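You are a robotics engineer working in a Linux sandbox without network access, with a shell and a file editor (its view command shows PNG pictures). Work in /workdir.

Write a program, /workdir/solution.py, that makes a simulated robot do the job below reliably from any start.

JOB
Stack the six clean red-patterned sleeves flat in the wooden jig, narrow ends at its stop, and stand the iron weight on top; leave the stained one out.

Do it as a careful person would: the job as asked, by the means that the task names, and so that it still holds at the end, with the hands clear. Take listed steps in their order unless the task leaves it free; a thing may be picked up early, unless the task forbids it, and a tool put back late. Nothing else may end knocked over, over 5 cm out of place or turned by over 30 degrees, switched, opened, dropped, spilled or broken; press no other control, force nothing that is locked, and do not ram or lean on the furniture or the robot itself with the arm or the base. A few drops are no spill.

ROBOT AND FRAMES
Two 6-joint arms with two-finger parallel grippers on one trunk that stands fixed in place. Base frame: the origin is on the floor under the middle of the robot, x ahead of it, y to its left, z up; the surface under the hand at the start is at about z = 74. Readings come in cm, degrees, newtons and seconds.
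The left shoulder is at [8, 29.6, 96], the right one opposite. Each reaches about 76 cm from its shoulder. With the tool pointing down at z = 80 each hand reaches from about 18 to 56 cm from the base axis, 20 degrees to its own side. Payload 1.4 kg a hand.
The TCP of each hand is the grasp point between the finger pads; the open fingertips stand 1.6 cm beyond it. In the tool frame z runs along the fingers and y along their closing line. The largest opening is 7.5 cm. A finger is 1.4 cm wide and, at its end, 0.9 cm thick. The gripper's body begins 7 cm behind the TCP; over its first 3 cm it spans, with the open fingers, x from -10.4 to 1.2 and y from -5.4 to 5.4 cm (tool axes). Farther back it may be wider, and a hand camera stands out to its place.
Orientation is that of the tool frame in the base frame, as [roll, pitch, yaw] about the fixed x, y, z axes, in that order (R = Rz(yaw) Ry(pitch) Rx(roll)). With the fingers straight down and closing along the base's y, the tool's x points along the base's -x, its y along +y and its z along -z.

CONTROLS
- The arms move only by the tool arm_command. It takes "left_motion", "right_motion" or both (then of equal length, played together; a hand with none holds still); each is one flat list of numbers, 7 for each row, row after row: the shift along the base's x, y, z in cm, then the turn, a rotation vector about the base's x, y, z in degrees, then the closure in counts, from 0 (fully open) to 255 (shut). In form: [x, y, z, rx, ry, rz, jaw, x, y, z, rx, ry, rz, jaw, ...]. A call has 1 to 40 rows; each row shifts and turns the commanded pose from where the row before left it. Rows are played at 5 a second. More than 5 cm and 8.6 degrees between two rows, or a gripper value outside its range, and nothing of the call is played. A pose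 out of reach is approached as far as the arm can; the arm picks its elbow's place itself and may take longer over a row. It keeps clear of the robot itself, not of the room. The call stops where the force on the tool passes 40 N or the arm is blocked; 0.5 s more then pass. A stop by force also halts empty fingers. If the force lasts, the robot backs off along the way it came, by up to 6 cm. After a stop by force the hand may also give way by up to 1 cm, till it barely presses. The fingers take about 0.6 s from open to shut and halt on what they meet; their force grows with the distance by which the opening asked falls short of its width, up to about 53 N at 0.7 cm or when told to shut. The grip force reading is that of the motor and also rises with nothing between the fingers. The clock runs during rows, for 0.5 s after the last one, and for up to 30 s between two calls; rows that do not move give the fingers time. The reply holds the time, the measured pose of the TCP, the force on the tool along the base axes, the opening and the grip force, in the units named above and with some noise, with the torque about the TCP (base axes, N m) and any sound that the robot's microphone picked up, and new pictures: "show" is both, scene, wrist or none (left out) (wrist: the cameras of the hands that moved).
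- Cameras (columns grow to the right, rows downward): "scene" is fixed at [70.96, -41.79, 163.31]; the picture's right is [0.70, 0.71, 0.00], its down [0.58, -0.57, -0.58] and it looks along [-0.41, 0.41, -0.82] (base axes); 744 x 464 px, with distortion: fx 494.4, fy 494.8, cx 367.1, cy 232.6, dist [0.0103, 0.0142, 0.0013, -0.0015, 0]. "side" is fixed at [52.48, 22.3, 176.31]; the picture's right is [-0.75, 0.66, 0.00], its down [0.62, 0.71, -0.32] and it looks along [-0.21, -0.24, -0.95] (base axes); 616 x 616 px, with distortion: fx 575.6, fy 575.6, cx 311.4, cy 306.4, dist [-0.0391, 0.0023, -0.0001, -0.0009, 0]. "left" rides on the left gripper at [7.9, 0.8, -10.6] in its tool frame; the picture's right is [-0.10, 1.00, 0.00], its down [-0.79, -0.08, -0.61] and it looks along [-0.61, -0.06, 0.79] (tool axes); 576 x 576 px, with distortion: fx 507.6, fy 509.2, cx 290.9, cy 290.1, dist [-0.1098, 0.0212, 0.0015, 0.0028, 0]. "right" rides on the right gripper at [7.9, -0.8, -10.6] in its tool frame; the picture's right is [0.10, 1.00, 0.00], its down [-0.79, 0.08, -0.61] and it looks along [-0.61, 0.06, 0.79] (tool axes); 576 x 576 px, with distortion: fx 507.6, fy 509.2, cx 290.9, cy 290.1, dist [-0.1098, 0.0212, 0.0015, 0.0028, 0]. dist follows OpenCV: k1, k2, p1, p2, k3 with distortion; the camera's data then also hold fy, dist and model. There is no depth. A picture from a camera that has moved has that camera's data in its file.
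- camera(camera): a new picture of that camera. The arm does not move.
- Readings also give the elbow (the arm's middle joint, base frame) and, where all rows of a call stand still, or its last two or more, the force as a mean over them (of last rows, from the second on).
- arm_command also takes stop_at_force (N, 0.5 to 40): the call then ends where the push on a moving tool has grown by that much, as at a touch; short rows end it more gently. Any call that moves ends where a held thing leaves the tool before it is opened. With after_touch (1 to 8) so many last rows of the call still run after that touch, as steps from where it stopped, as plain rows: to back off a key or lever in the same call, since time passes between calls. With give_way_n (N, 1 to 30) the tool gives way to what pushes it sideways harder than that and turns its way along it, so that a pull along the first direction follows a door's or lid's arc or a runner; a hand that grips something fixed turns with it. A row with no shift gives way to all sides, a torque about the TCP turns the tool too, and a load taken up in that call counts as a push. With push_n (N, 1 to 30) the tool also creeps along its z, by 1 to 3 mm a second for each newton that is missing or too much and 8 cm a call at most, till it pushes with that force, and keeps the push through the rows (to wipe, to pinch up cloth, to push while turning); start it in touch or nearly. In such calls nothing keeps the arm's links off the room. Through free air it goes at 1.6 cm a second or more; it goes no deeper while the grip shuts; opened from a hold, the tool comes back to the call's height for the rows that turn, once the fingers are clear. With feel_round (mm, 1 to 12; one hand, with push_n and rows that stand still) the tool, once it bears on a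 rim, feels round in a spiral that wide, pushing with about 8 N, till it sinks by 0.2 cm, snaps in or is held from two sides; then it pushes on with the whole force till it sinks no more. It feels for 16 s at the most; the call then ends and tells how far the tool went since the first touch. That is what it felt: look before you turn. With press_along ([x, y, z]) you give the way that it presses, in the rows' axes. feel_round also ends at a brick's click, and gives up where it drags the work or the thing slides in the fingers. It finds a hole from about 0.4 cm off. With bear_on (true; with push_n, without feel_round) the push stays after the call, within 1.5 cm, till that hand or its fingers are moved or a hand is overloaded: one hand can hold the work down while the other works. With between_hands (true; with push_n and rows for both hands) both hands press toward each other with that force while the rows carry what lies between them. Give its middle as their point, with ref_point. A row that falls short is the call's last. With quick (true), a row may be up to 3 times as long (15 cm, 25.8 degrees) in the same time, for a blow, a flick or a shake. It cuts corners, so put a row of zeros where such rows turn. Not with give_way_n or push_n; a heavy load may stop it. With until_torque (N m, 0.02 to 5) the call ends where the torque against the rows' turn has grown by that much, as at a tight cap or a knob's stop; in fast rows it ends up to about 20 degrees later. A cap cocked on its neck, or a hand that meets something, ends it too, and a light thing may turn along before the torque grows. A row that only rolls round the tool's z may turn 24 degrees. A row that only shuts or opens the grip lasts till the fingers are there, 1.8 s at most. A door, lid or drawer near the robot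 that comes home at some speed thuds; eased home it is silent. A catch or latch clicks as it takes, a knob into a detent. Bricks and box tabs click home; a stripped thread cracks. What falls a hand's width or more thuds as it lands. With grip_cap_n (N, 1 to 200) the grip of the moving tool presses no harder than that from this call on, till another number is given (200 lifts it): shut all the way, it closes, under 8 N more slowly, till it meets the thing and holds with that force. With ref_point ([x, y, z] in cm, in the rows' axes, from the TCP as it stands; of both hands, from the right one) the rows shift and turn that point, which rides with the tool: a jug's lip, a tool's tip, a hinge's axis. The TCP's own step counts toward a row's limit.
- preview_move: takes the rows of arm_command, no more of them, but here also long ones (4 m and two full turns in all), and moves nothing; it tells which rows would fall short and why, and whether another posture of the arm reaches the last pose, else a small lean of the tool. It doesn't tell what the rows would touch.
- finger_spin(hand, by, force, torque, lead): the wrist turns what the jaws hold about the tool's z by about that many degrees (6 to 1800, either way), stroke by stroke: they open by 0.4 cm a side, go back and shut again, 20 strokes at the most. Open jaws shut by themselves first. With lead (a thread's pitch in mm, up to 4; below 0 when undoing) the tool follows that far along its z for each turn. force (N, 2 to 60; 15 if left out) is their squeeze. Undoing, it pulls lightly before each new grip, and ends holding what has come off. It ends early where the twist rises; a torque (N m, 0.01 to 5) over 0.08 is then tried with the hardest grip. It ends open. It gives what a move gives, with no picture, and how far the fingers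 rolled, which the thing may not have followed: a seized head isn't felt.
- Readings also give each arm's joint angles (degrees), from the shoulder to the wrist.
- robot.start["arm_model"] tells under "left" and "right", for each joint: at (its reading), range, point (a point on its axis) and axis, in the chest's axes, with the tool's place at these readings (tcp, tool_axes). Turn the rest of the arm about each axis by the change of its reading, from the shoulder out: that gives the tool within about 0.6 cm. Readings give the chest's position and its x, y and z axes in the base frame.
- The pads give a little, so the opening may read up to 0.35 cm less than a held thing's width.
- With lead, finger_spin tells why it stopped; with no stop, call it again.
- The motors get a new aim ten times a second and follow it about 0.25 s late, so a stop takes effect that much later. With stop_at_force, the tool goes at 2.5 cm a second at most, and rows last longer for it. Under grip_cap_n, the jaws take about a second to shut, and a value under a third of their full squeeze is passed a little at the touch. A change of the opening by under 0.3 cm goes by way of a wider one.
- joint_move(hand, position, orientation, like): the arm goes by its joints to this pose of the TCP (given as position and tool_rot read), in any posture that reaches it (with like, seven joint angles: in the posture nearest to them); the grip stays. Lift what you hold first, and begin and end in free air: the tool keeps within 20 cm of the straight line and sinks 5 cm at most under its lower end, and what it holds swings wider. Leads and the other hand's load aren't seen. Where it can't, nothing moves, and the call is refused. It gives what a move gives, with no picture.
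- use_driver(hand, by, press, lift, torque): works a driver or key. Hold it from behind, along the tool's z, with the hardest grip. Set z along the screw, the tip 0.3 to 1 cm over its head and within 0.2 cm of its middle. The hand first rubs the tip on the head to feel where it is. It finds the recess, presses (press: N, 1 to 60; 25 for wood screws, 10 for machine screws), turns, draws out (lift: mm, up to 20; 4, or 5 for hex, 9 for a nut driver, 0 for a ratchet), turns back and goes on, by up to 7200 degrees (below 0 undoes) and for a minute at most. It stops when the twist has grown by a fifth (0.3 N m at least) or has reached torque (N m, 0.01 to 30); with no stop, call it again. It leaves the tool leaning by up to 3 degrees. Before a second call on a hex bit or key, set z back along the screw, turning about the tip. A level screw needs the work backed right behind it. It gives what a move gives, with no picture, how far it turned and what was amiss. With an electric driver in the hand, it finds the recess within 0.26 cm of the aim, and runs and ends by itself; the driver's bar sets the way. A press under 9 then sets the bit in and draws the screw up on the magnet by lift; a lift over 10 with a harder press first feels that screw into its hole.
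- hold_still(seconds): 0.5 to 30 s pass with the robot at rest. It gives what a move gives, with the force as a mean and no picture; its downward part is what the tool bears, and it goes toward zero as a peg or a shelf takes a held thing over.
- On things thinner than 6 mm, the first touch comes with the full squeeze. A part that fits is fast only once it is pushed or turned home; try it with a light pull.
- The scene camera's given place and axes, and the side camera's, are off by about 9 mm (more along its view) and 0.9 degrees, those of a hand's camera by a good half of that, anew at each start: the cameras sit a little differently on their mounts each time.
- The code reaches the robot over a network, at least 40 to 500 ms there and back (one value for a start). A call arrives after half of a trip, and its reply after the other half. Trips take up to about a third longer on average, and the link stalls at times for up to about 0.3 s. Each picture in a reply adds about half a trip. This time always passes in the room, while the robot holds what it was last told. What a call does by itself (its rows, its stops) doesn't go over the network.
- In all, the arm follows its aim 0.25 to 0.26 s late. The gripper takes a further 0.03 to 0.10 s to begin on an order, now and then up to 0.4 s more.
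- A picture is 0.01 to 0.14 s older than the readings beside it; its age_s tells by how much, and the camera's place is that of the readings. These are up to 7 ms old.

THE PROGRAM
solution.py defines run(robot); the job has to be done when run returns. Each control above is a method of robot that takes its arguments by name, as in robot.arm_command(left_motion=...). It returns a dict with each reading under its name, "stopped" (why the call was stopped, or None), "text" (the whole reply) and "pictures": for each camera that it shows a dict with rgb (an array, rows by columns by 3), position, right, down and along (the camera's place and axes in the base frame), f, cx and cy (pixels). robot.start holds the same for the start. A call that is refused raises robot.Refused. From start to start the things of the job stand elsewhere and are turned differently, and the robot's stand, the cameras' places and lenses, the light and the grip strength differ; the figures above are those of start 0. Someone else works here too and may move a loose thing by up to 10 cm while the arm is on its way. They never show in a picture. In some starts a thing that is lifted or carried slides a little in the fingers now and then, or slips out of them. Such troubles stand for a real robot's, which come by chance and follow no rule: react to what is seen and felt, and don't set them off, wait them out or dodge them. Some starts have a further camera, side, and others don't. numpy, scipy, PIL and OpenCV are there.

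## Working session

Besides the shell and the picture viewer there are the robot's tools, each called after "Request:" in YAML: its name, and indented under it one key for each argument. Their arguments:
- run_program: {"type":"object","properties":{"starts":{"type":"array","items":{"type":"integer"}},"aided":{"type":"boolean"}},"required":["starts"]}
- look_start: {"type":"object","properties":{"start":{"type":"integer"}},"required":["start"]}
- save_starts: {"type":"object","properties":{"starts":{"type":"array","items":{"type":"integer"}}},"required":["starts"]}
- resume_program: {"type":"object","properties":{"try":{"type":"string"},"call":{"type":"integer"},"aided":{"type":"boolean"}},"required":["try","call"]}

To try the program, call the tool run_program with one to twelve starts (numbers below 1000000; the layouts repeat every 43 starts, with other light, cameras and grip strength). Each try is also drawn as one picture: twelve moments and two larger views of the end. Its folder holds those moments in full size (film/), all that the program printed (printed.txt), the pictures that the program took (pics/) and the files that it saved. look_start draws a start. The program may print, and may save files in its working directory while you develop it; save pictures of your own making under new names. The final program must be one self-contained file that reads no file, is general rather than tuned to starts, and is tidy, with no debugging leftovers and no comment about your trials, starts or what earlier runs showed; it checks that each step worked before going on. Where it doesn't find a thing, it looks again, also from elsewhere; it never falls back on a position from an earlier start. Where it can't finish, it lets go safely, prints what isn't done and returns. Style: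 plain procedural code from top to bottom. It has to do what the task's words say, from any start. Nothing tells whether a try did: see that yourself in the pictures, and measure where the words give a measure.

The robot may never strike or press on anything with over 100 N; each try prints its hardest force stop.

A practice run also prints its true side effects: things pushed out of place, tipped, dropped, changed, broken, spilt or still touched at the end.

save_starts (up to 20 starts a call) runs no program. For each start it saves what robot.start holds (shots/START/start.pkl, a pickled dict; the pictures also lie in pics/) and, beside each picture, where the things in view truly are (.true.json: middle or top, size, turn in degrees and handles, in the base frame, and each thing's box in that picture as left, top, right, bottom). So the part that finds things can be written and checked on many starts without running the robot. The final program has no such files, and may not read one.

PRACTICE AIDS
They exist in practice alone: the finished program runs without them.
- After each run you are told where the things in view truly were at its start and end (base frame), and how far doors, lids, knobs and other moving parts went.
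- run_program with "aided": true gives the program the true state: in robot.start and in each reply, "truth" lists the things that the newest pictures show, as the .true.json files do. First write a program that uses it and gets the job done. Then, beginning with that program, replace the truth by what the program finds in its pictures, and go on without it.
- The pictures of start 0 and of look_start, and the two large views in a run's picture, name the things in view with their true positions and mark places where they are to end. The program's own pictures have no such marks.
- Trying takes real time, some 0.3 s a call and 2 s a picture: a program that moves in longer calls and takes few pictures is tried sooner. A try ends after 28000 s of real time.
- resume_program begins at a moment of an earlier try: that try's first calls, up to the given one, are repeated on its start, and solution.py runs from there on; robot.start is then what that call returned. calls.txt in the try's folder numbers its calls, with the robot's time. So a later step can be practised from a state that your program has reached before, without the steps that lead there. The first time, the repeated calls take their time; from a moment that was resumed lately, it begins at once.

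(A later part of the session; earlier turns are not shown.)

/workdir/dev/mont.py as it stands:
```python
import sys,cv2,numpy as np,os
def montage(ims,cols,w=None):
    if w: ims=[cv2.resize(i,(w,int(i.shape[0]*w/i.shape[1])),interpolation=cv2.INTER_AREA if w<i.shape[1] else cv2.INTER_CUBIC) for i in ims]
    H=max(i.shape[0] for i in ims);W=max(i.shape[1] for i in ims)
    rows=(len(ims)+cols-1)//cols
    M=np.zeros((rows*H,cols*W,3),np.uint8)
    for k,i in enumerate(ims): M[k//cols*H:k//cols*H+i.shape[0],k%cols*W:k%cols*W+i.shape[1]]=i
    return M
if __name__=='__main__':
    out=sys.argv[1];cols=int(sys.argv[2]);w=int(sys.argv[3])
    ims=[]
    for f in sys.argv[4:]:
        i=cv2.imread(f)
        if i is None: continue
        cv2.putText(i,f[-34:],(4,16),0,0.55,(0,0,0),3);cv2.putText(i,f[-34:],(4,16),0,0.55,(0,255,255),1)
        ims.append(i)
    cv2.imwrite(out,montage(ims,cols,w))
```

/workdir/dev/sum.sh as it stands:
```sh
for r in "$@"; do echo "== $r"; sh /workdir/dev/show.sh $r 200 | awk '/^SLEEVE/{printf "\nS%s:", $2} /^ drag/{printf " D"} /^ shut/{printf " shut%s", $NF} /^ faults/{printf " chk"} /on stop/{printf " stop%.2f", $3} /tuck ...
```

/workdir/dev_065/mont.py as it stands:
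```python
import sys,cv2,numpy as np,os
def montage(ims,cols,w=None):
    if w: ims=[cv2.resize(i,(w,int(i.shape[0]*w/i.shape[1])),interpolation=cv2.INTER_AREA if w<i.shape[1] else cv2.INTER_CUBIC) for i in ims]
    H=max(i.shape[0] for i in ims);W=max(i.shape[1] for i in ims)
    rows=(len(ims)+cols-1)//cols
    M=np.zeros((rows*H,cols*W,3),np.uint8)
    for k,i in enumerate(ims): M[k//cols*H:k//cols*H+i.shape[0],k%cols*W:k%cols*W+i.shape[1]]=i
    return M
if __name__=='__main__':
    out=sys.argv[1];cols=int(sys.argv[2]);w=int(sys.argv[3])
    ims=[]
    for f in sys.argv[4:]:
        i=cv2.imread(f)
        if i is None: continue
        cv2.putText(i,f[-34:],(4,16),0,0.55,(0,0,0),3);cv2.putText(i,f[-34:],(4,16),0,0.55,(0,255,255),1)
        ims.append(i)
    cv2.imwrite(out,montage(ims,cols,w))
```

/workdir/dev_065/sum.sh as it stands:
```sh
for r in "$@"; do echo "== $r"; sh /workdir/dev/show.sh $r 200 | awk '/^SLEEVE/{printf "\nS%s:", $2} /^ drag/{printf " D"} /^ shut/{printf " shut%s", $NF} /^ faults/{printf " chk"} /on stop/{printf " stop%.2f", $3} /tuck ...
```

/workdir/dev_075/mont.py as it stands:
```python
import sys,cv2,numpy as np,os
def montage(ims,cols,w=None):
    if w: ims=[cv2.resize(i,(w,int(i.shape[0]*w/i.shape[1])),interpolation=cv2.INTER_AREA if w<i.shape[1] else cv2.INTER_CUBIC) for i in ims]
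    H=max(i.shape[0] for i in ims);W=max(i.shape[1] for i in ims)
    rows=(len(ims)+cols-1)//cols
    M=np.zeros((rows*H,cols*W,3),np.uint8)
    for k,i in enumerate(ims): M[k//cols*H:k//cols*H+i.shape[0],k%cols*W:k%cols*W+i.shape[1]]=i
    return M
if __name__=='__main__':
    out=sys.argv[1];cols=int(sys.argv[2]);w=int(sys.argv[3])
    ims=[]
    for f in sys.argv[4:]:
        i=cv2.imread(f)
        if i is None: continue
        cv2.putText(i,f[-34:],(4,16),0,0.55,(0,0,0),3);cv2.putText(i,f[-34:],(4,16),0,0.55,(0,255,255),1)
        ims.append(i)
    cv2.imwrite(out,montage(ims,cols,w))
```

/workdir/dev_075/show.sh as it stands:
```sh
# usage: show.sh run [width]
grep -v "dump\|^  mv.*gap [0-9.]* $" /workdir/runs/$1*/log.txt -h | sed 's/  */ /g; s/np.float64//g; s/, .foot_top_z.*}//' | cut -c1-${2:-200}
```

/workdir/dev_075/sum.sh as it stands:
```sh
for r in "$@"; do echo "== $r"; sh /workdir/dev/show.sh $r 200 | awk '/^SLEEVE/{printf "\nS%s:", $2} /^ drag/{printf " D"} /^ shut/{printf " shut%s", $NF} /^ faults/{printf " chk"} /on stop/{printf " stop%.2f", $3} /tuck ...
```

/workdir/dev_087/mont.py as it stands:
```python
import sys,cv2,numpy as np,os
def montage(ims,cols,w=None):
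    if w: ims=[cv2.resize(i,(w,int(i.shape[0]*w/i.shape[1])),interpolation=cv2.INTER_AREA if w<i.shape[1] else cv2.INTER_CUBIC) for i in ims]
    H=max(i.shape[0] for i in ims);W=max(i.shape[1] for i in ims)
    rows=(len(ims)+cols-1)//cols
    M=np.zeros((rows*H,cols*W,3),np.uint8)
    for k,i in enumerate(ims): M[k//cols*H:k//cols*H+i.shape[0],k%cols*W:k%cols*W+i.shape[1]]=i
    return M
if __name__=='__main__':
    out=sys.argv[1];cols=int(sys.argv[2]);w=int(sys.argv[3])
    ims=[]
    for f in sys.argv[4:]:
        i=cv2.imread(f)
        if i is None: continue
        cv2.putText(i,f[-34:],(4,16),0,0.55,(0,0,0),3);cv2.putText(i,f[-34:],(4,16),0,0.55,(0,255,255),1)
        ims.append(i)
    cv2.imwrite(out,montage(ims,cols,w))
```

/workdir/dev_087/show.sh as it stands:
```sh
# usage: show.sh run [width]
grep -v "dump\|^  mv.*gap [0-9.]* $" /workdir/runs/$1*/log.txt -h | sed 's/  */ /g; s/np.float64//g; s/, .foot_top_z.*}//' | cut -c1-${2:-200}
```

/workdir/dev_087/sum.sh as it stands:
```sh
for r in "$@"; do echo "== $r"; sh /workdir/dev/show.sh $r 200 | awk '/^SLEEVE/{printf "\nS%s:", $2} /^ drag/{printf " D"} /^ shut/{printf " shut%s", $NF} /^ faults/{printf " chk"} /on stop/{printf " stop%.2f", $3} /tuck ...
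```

```bash
cd /workdir; sh dev/sum.sh 094_start137 094_start143 094_start145 094_start144 094_start130 094_start133 2>&1 | cut -c1-220
```

```text
== 094_start137

S0: shut0.12 chk stop0.00
S1: shut0.18 chk stop0.00
S2: D D
S3: shut0.13 chk stop0.00
S4: shut0.17 STOPPED STOPPED RESYNC STOPPED chk stop0.00
S5: D D D shut0.15 chk stop0.00
S6: D D D shut0.14 chk stop0.00 D D
W: knob knob
W:
== 094_start143

S0: shut0.13 chk stop0.00
S1: shut0.14 STOPPED STOPPED RESYNC STOPPED chk stop0.00 D chk stop0.00 D chk stop0.00
S2: D D
S3: shut0.14 chk stop0.00
S4: D D shut0.16 chk stop0.00
S5: D D D shut0.14 chk stop0.00 D chk stop0.00
S6: D D D shut0.16 chk stop0.00 D D
W: knob knob
W: knob knob
W:
== 094_start145

S0: shut0.17 chk stop0.00
S1: shut0.11 STOPPED STOPPED RESYNC STOPPED chk stop0.00
S2: D D
S3: shut0.13 chk stop0.00
S4: shut0.11 chk stop0.00
S5: D D D shut0.15 chk chk stop0.00
S6: D D D shut0.14 chk stop0.00 D D
W: knob knob
W:
== 094_start144

S0: shut0.18 chk stop0.00
S1: shut0.1 chk stop0.00
S2: D D
S3: D D shut0.1 chk stop0.00
S4: D D shut0.17 chk stop0.00 D chk stop0.00
S5: D D D shut0.14 chk stop0.00
S6: D D D shut0.16 chk stop0.00 D chk stop0.00 D D
W: knob knob
W:
== 094_start130

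S0: shut0.14 chk stop0.00
S1: shut0.16 chk stop0.00
S2: D D
S3: shut0.15 chk stop0.00
S4: D D shut0.16 chk stop0.00 D chk stop0.00
S5: D D D shut0.16 chk stop0.00 D chk stop0.00
S6: D D D shut0.16 chk stop0.00 D chk stop0.00 D D
W: knob knob
W:
== 094_start133

S0: shut0.17 chk stop0.00
S1: shut0.15 chk stop0.00
S2: D D
S3: D shut0.15 chk stop0.00
S4: D D D shut0.15 chk stop0.00
S5: D D D D shut0.15 chk chk stop0.00
S6: D D D D shut0.14 chk stop0.00 D D
W: knob knob
W:
```

View /workdir/runs/094_start137/film.png

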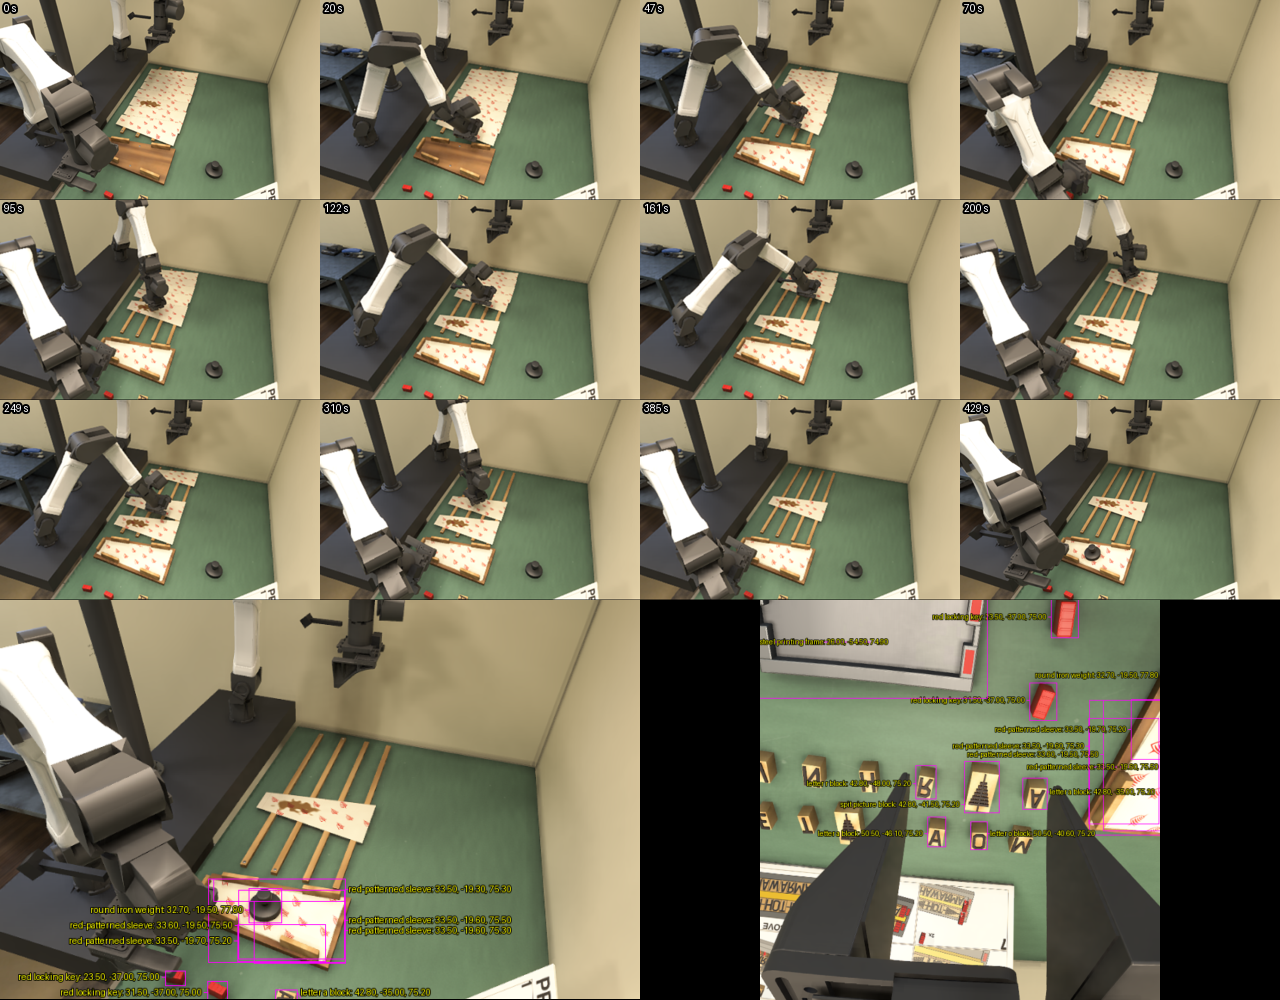

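```bash
cd /workdir; cat dev/creases.py; python3 dev/creases.py '094_*'; ls dev/cr*.png; rm -rf dev_094; cp -r dev dev_094
```

```text
import pickle,cv2,numpy as np,glob,re,sys,os
os.chdir('/tmp'); sys.path.insert(0,'/workdir')
import importlib.util
src=''.join(open('/workdir/dev/'+f).read() for f in ('p1.py','dbg.py','p2.py','p3.py','p4.py')); S={}; exec(src,S)
tiles=[];rows=[]
for pat in sys.argv[1:]:
  for run in sorted(glob.glob('/workdir/runs/'+pat)):
    L=open(run+'/log.txt').read()
    for part in L.split('SLEEVE ')[1:]:
        if ' shut ' not in part or 'faults' not in part: continue
        head=part.split('faults')[0]
        last=head[head.rindex('   shut '):]
        ds=re.findall(r'dump (\d+)',last)
        if not ds: continue
        a,j=pickle.load(open(run+'/d%02d.pkl'%int(ds[0]),'rb'))
        pic=a['reply']['pictures']['right']
        view={'lens':pic,'place':a['place']+a['axes']@a['mount'][0],'axes':a['axes']@a['mount'][1]}
        u,v=S['project'](view,S['outof'](j['jig'],[14.5,-4.3,75.6])).astype(int)
        im=cv2.copyMakeBorder(pic['rgb'][...,::-1],200,200,200,200,0)[v+200-130:v+200+110,u+200-50:u+200+50].copy()
        m=re.match(r'\s*shut (\S+) \[(.*?)\] (\S+)',last)
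        tag='%s/%s.%s'%(run.split('/')[-1][1:3],run.split('start')[-1],part[0])
        im=cv2.resize(im,(90,216)); cv2.putText(im,tag,(1,12),0,0.42,(255,0,0),1)
        tiles.append(im); rows.append((tag,float(m[1]),*map(float,m[2].split()),float(m[3]),'STOP' if 'stopped' in last else ''))
pickle.dump(rows,open('/workdir/dev/crease_rows.pkl','wb'))
n=21
for p in range(0,len(tiles),n*5):
    t=tiles[p:p+n*5]; t+= [np.zeros_like(tiles[0])]*(-len(t)%n)
    cv2.imwrite('/workdir/dev/cr%d.png'%(p//(n*5)),np.vstack([np.hstack(t[i:i+n]) for i in range(0,len(t),n)]))
print(len(tiles))
72
dev/cr0.png
dev/cr1.png
```

```bash
cd /workdir; grep -ho "the hardest at [0-9]* N" runs/0[6-9]*/log.txt runs/0[6-9]*/*.txt 2>/dev/null | sort | uniq -c; ls runs/094_start130; ls runs/094_start130/film
```

```text
     22 the hardest at 40 N
calls.txt
d01.pkl
d02.pkl
d03.pkl
d04.pkl
d05.pkl
d06.pkl
d07.pkl
d08.pkl
d09.pkl
d10.pkl
d11.pkl
d12.pkl
d13.pkl
d14.pkl
d15.pkl
d16.pkl
d17.pkl
d18.pkl
d19.pkl
d20.pkl
d21.pkl
d22.pkl
d23.pkl
d24.pkl
d25.pkl
d26.pkl
d27.pkl
d28.pkl
d29.pkl
d30.pkl
d31.pkl
d32.pkl
d33.pkl
d34.pkl
d35.pkl
d36.pkl
d37.pkl
d38.pkl
d39.pkl
d40.pkl
d41.pkl
d42.pkl
d43.pkl
d44.pkl
d45.pkl
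d46.pkl
d47.pkl
d48.pkl
d49.pkl
d50.pkl
d51.pkl
d52.pkl
d53.pkl
film
film.png
log.txt
pics
printed.txt
solution.py
v01_sleeve0.jpg
v02_check.jpg
v03_stop.jpg
v04_sleeve1.jpg
v05_check.jpg
v06_stop.jpg
v07_sleeve2.jpg
v08_sleeve2.jpg
v09_sleeve2.jpg
v10_sleeve2.jpg
v11_sleeve3.jpg
v12_check.jpg
v13_stop.jpg
v14_sleeve4.jpg
v15_sleeve4.jpg
v16_sleeve4.jpg
v17_sleeve4.jpg
v18_check.jpg
v19_stop.jpg
v20_check.jpg
v21_stop.jpg
v22_sleeve5.jpg
v23_sleeve5.jpg
v24_sleeve5.jpg
v25_sleeve5.jpg
v26_sleeve5.jpg
v27_check.jpg
v28_stop.jpg
v29_check.jpg
v30_stop.jpg
v31_sleeve6.jpg
v32_sleeve6.jpg
v33_sleeve6.jpg
v34_sleeve6.jpg
v35_sleeve6.jpg
v36_check.jpg
v37_stop.jpg
v38_check.jpg
v39_stop.jpg
v40_sleeve2.jpg
v41_sleeve2.jpg
v42_sleeve2.jpg
v43_weight.jpg
v44_goal.jpg
v45_weight.jpg
v46_weight.jpg
v47_weight.jpg
00_0s.png
01_20s.png
02_45s.png
03_83s.png
04_107s.png
05_134s.png
06_170s.png
07_214s.png
08_266s.png
09_371s.png
10_457s.png
11_500s.png
```

View /workdir/dev/cr0.png

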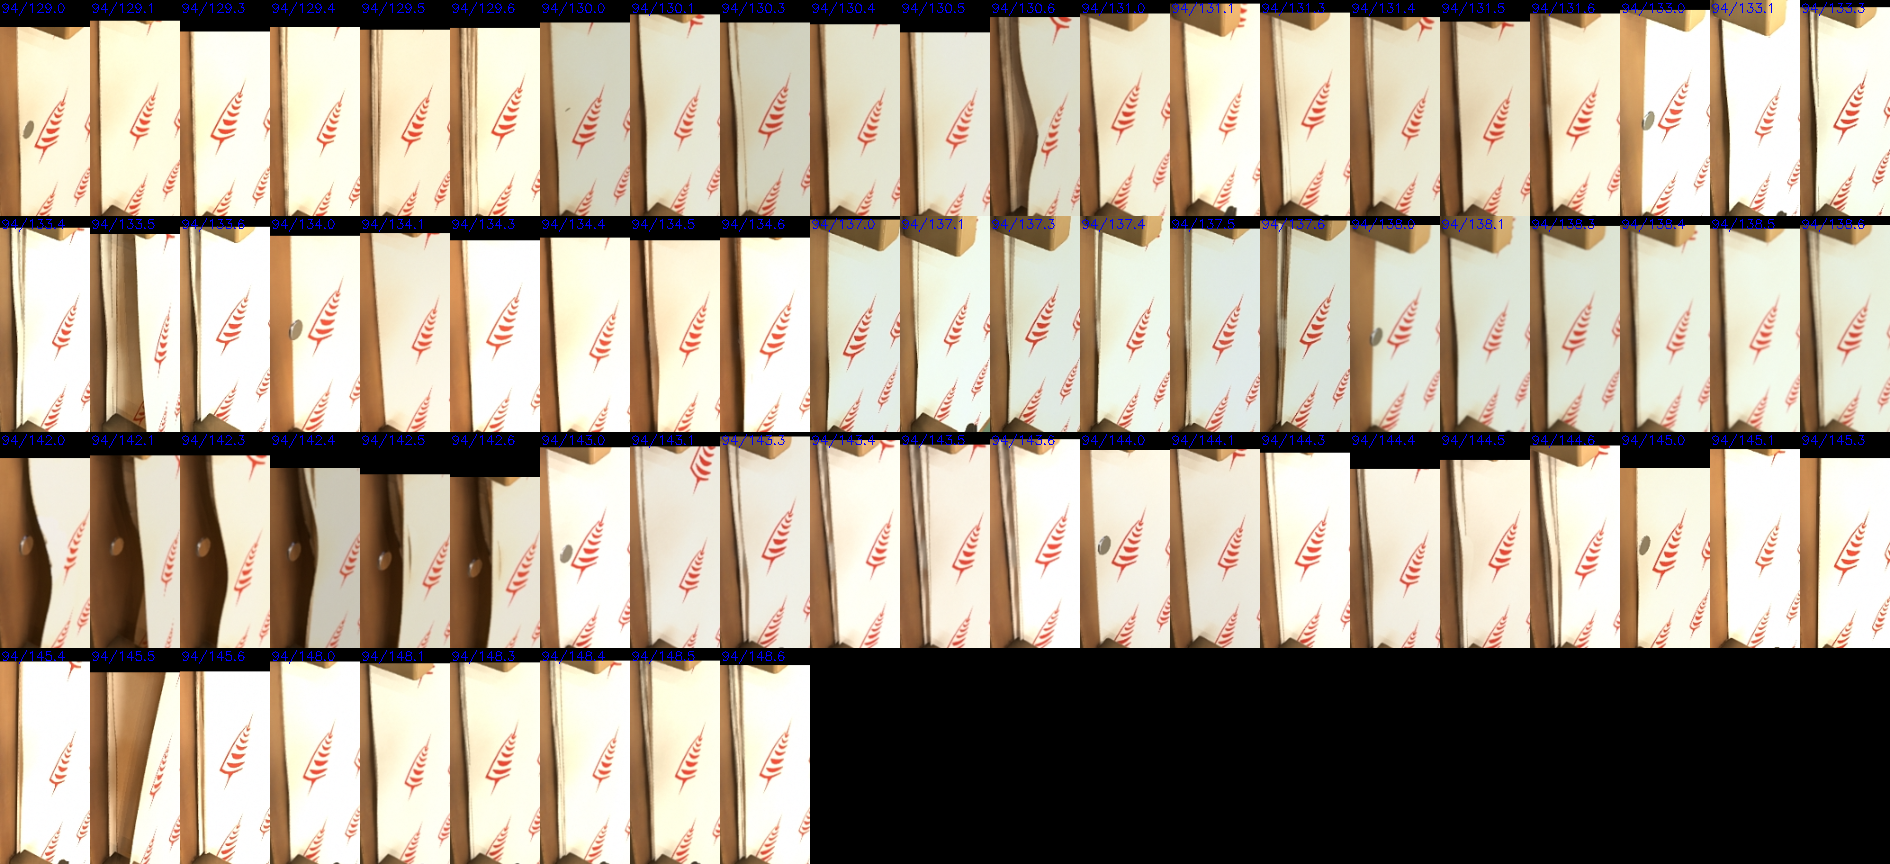

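```bash
cd /workdir; python3 dev/mont.py dev/a.png 3 576 runs/094_start130/v29_check.jpg runs/094_start130/v36_check.jpg runs/094_start130/v38_check.jpg runs/094_start130/v39_stop.jpg runs/094_start130/v44_goal.jpg runs/094_start130/film/11_500s.png
```

```text
(no output)
```

View /workdir/dev/a.png

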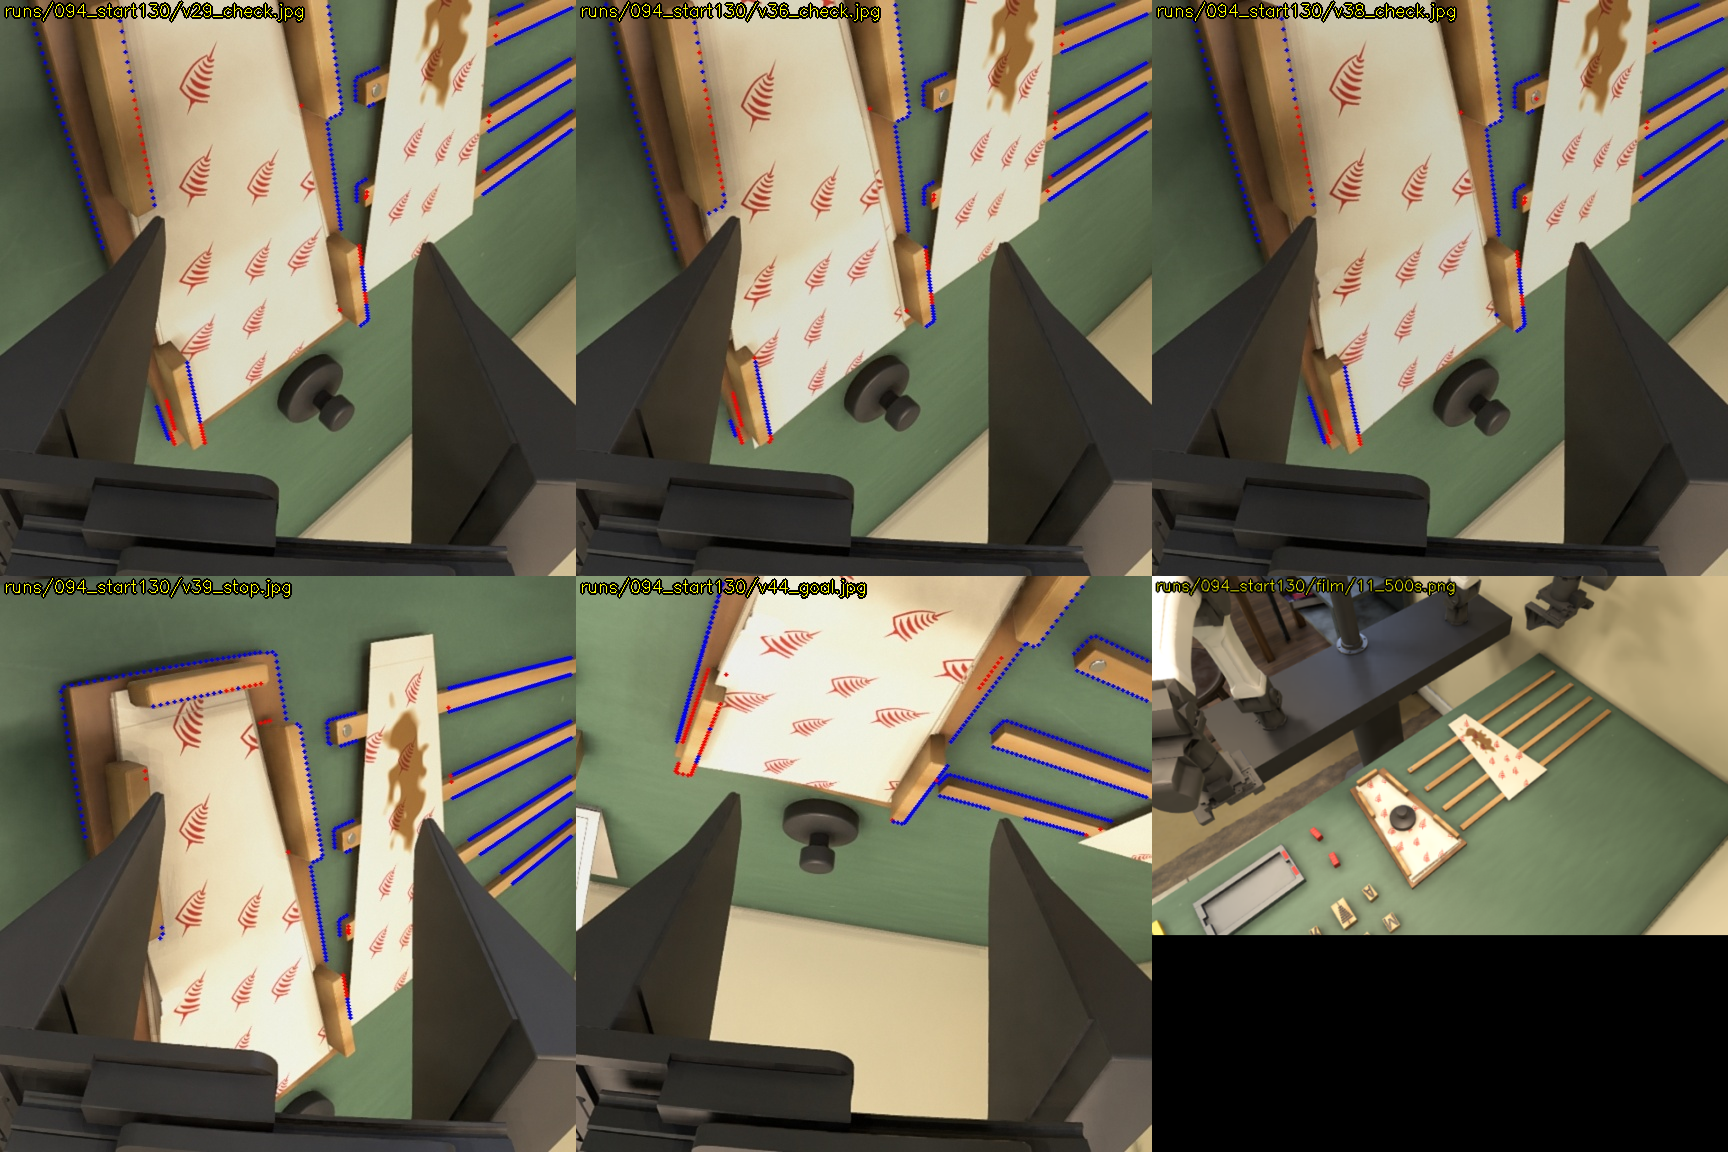

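```bash
cd /workdir; ls runs/094_start142/*.jpg | tr '\n' ' '; grep -v " mv \|slid\|seen\|short" runs/094_start142/log.txt | head -90 | cut -c1-170
```

```text
runs/094_start142/v01_sleeve0.jpg runs/094_start142/v02_check.jpg runs/094_start142/v03_stop.jpg runs/094_start142/v04_sleeve1.jpg runs/094_start142/v05_check.jpg runs/094_start142/v06_check.jpg runs/094_start142/v07_stop.jpg runs/094_start142/v08_sleeve2.jpg runs/094_start142/v09_sleeve2.jpg runs/094_start142/v10_sleeve2.jpg runs/094_start142/v11_sleeve2.jpg runs/094_start142/v12_sleeve3.jpg runs/094_start142/v13_sleeve3.jpg runs/094_start142/v14_sleeve3.jpg runs/094_start142/v15_check.jpg runs/094_start142/v16_stop.jpg runs/094_start142/v17_check.jpg runs/094_start142/v18_stop.jpg runs/094_start142/v19_sleeve4.jpg runs/094_start142/v20_sleeve4.jpg runs/094_start142/v21_sleeve4.jpg runs/094_start142/v22_sleeve4.jpg runs/094_start142/v23_check.jpg runs/094_start142/v24_stop.jpg runs/094_start142/v25_sleeve5.jpg runs/094_start142/v26_sleeve5.jpg runs/094_start142/v27_sleeve5.jpg runs/094_start142/v28_sleeve5.jpg runs/094_start142/v29_sleeve5.jpg runs/094_start142/v30_check.jpg runs/094_start142/v31_stop.jpg runs/094_start142/v32_sleeve6.jpg runs/094_start142/v33_sleeve6.jpg runs/094_start142/v34_sleeve6.jpg runs/094_start142/v35_sleeve6.jpg runs/094_start142/v36_sleeve6.jpg runs/094_start142/v37_sleeve6.jpg runs/094_start142/v38_nolook.jpg runs/094_start142/v39_check.jpg runs/094_start142/v40_stop.jpg runs/094_start142/v41_sleeve2.jpg runs/094_start142/v42_sleeve2.jpg runs/094_start142/v43_sleeve2.jpg runs/094_start142/v44_weight.jpg runs/094_start142/v45_goal.jpg runs/094_start142/v46_weight.jpg runs/094_start142/v47_weight.jpg runs/094_start142/v48_weight.jpg    dump 1
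   cam [ 3.5 -1.   4. ] [ 0.38 -0.72 -0.24 -0.1  -3.76  0.78] 167 0.93
   dump 2
   cam [0. 0. 0.] [-0.03  0.34 -0.38 -0.36  0.25  0.22] 92 0.77
   cam [-1.5  0.   0. ] [-0.03  0.34 -0.39 -0.35  0.23  0.21] 93 0.78
SLEEVE 0
   dump 3
   cam [0. 0. 0.] [-0.03  0.04  0.17  0.36  0.11 -0.3 ] 102 0.95
   sleeve 0 [-0.2  16.55 -0.98] [-0.02 -0.03  0.01  0.17 -0.05 -0.  ] 123 [0.95 0.98] blot 0.0
   touch [ 0.1  -0.15 -0.45] -1.4
   shut 15.5 [15.57 -2.05  1.92] 0.18
   dump 4
   cam [0. 0. 0.] [ 0.69  0.32 -0.59  1.59  0.78  0.55] 95 0.97
   dump 5
   cam [0. 0. 0.] [-0.82 -1.    0.35 -0.2  -0.63  0.14] 306 0.9
   faults [0.   0.11 0.04 0.08] [0.15 0.05 0.05 0.15 0.25 0.25 0.35 0.45 0.55]
   dump 6
   cam [0. 0. 0.] [-0.41  0.03 -0.3  -0.51 -0.72  0.2 ] 315 0.96
   on stop 0.0006426768879759791
SLEEVE 1
   dump 7
   cam [0. 0. 0.] [-0.06  0.55  0.16 -0.34  0.29 -0.21] 125 1.02
   sleeve 1 [ 0.47 23.76 -0.22] [ 0.    0.05  0.   -0.23  0.02 -0.09] 154 [1.03 0.98] blot 0.0
   touch [ 0.02 -0.13 -0.43] -1.4
   shut 14.94 [14.77 -2.52  1.3 ] 0.14
   dump 8
   cam [0. 0. 0.] [-0.3  -0.18  0.18 -0.61 -0.44 -0.39] 136 0.98
   dump 9
   cam [0. 0. 0.] [-0.51 -0.65  0.4  -0.11 -0.09  0.35] 411 0.88
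   faults [0.   0.98 0.05 0.09] [2.45 1.95 1.65 1.25 0.85 0.75 0.65 0.55 0.45]
   touch [-0.3  -0.12 -1.35] -1.8
   dump 10
   cam [0. 0. 0.] [-0.14  0.22 -0.03 -0.07  0.03  0.17] 415 0.92
   faults [0.02 0.13 0.05 0.09] [0.45 0.35 0.25 0.15 0.15 0.15 0.15 0.25 0.25]
   dump 11
   cam [0. 0. 0.] [-0.25 -0.09 -0.23 -0.29 -0.78 -0.15] 407 0.96
   on stop 0.0009661018621750588
SLEEVE 2
   dump 12
   cam [0. 0. 0.] [-0.14 -0.   -0.17 -0.99  0.19 -0.34] 118 0.99
   sleeve 2 [ 0.04 30.51 -3.06] [ 0.   -0.    0.01  0.12  0.02 -0.02] 122 [0.98 0.98] blot 9.4375
   dump 13
   cam [ 0.  -0.5  0. ] [-0.3   0.1  -0.12 -1.3  -0.41  1.01] 200 1.02
   sleeve 2 [ 0.02 31.16 -2.89] [ 0.04  0.18 -0.08 -0.39  0.03 -0.17] 238 [1.02 1.01] blot 7.9375
   drag [-0.39 -7.96  2.89] [11.42 -1.5   0.  ] (0, -8, np.float64(-19.943766183440832))
   touch [0.15 0.1  0.15] -0.37216537980798686
   made 1.04 
   dump 14
   cam [0. 0. 0.] [-0.12 -0.55 -0.17  0.37 -0.63  0.07] 237 1.0
   sleeve 2 [-0.57 22.88 -0.04] [ 0.07  0.22  0.02 -0.45  0.32 -0.16] 267 [0.99 1.01] blot 7.5
   drag [-0.23 -6.88  0.04] [11.69 -1.5   0.  ] (0, -8, np.float64(-32.60996982817093))
   touch [0.04 0.05 0.07] -0.5477652529434607
   made 1.02 
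   dump 15
   cam [0. 0. 0.] [-0.2  -0.4  -0.19  0.69 -0.52  0.12] 241 0.95
   sleeve 2 [-0.77 15.83 -0.17] [ 0.05  0.11  0.04 -0.22  0.25 -0.13] 283 [0.96 1.01] blot 9.1875
SLEEVE 3
   dump 16
   cam [0. 0. 0.] [-0.07 -0.    0.4  -0.21  0.4   0.35] 154 1.0
   sleeve 3 [-0.3  36.85 -0.75] [ 0.06  0.01 -0.07 -0.58  0.15 -0.2 ] 155 [1.01 1.01] blot 0.0
   drag [-0.44 -6.35  0.75] [11.57 -1.5   0.  ] (0, -8, np.float64(-11.898232492210136))
   touch [0.03 0.05 0.08] -0.6305975550984015
   made 1.02 
   dump 17
   cam [0. 0. 0.] [-0.03 -0.01 -0.1   0.56 -0.76  0.  ] 84 0.98
   sleeve 3 [-0.24 30.44  2.17] [ 0.09  0.25  0.08 -0.46  0.55 -0.16] 128 [0.95 1.01] blot 0.0
   dump 18
   cam [0. 0. 0.] [-0.01  0.   -0.09  0.1  -0.29 -0.09] 77 0.94
   sleeve 3 [-0.18 29.93  1.93] [-0.    0.    0.   -0.05  0.01 -0.04] 104 [0.95 0.99] blot 0.0
   touch [ 0.35  0.07 -0.43] -1.4
   shut 15.5 [15.27 -2.13  2.24] 0.18
   dump 19
   cam [0. 0. 0.] [ 0.4  -0.1   0.1   0.32  1.3   1.07] 82 0.89
   dump 20
   cam [0. 0. 0.] [-0.46 -0.61 -0.07 -0.1  -1.58 -1.09] 377 0.9
   faults [0.   0.09 0.04 0.07] [0.85 0.75 0.65 0.55 0.55 0.55 0.55 0.55 0.55]
   dump 21
   cam [0. 0. 0.] [-0.54  0.12 -0.22 -1.28 -1.28 -0.05] 496 0.96
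   on stop 0.002143427474594714
   drag [-0.7  0.   0. ] (7, 0, 0) (0, -8, np.float64(33.40063895085376))
   touch [0.17 0.15 0.41] -0.07216537980798687
   dump 22
   cam [0. 0. 0.] [ 0.3  -0.05 -0.09  0.58  1.46  1.16] 384 0.9
   faults [0.06 0.11 0.05 0.08] [0.55 0.45 0.45 0.35 0.35 0.25 0.35 0.35 0.35]
   dump 23
   cam [0. 0. 0.] [-0.4   0.   -0.15 -1.2  -1.52 -0.57] 494 0.95
   on stop 0.0016705115153282737
SLEEVE 4
   dump 24
   cam [0. 0. 0.] [-0.09 -0.    0.11  0.13  0.22  0.21] 179 1.03
```

```bash
cd /workdir; R=runs/094_start142; python3 dev/mont.py dev/a.png 3 576 $R/v02_check.jpg $R/v03_stop.jpg $R/v38_nolook.jpg $R/v40_stop.jpg $R/v45_goal.jpg $R/film/11*.png; sed -n 1,45p $R/log.txt | cut -c1-150
```

```text
  mv r t 1.4 err [-0.16  0.19  0.11] [-0.2  0.  -1.5] F [-4.7  2.5 -3.2] gap 7.49 
  mv r t 6.0 err [-0.42 -0.33 -0.55] [-0.37  1.02  0.  ] F [ 1.  -1.2  2.9] gap 7.49 
   dump 1
   cam [ 3.5 -1.   4. ] [ 0.38 -0.72 -0.24 -0.1  -3.76  0.78] 167 0.93
  mv r t 8.3 err [0.18 0.04 0.22] [-0.12  0.11 -0.32] F [-3.2  0.1  1.7] gap 2.03 
   dump 2
   cam [0. 0. 0.] [-0.03  0.34 -0.38 -0.36  0.25  0.22] 92 0.77
   cam [-1.5  0.   0. ] [-0.03  0.34 -0.39 -0.35  0.23  0.21] 93 0.78
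  mv l t 10.7 err [-0.07  0.08 -0.21] [-0.21  0.7   1.  ] F [-6.5 -2.4 -3.7] gap 7.47 
SLEEVE 0
  mv r t 12.9 err [-0.35  0.34  0.46] [ 0.44 -0.73  0.66] F [-0.5  0.3 -3.4] gap 7.48 
   dump 3
   cam [0. 0. 0.] [-0.03  0.04  0.17  0.36  0.11 -0.3 ] 102 0.95
   sleeve 0 [-0.2  16.55 -0.98] [-0.02 -0.03  0.01  0.17 -0.05 -0.  ] 123 [0.95 0.98] blot 0.0
  mv r t 15.5 err [ 0.42 -0.27 -0.19] [ 0.04  0.24 -0.92] F [-5.3 -4.3  1.2] gap 3.44 
  mv r t 16.9 err [ 0.11 -0.14  0.95] [-0.12  0.07 -0.35] F [-1.3 -3.1 10.3] gap 3.43 
   touch [ 0.1  -0.15 -0.45] -1.4
  mv r t 18.1 err [-0.13 -0.16 -0.36] [-0.16  0.46 -0.05] F [ 5.1  3.8 -3.3] gap 3.43 
   slid [-0.15 -1.36  0.09]
  mv r t 19.3 err [0.03 0.15 0.34] [ 0.26 -0.12 -0.06] F [-4.7 -4.9  1.6] gap 3.44 
   slid [ 0.03 -0.25  0.63]
  mv r t 20.5 err [ 0.21 -0.01  0.17] [-0.03 -0.13  0.07] F [-5.4 -4.9  1.5] gap 3.44 
   slid [0.22 0.39 0.37]
  mv r t 21.9 err [0.03 0.07 0.05] [ 0.07 -0.08 -0.13] F [-5.7 -5.3  2.9] gap 3.44 
   slid [0.03 1.57 0.22]
  mv r t 24.1 err [-0.14 -0.03 -0.16] [-0.79  0.53  0.22] F [0.5 1.2 1.7] gap 3.44 
   shut 15.5 [15.57 -2.05  1.92] 0.18
  mv r t 27.6 err [0.1  0.36 0.13] [ 0.38 -1.07  0.06] F [ 3.7  2.9 -1.8] gap 0.18 
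  mv r t 28.8 err [-0.   -0.12 -0.59] [-1.26  0.56 -1.11] F [0.9 0.1 2.8] gap 0.18 
  mv r t 30.0 err [-0.14 -0.05 -0.57] [-1.31  0.62 -1.14] F [-4.9 -0.4  3.1] gap 0.18 
  mv r t 32.6 err [-0.22  0.1  -0.13] [0.26 0.48 0.17] F [ 0.1 -0.9  3.4] gap 0.18 
  mv r t 33.8 err [-0.15 -0.   -0.33] [-0.04  0.25  0.13] F [ 4.4 -1.6 -4.5] gap 0.18 
  mv r t 37.9 err [ 0.33 -0.03  0.02] [-0.14 -0.3   0.17] F [ 0.6  1.6 -4.5] gap 1.98 
   dump 4
   cam [0. 0. 0.] [ 0.69  0.32 -0.59  1.59  0.78  0.55] 95 0.97
  mv r t 40.3 err [ 0.33 -0.06  0.5 ] [-0.03 -1.17 -0.01] F [ 6.1 -0.3 -1.8] gap 7.49 
   dump 5
   cam [0. 0. 0.] [-0.82 -1.    0.35 -0.2  -0.63  0.14] 306 0.9
     seen [14 16 11 16]
   faults [0.   0.11 0.04 0.08] [0.15 0.05 0.05 0.15 0.25 0.25 0.35 0.45 0.55]
  mv r t 42.6 err [-0.24  0.17 -0.17] [-0.31  0.79 -0.26] F [-6.7 -0.8  1.1] gap 7.49 
   dump 6
   cam [0. 0. 0.] [-0.41  0.03 -0.3  -0.51 -0.72  0.2 ] 315 0.96
     seen [19]
   on stop 0.0006426768879759791
```

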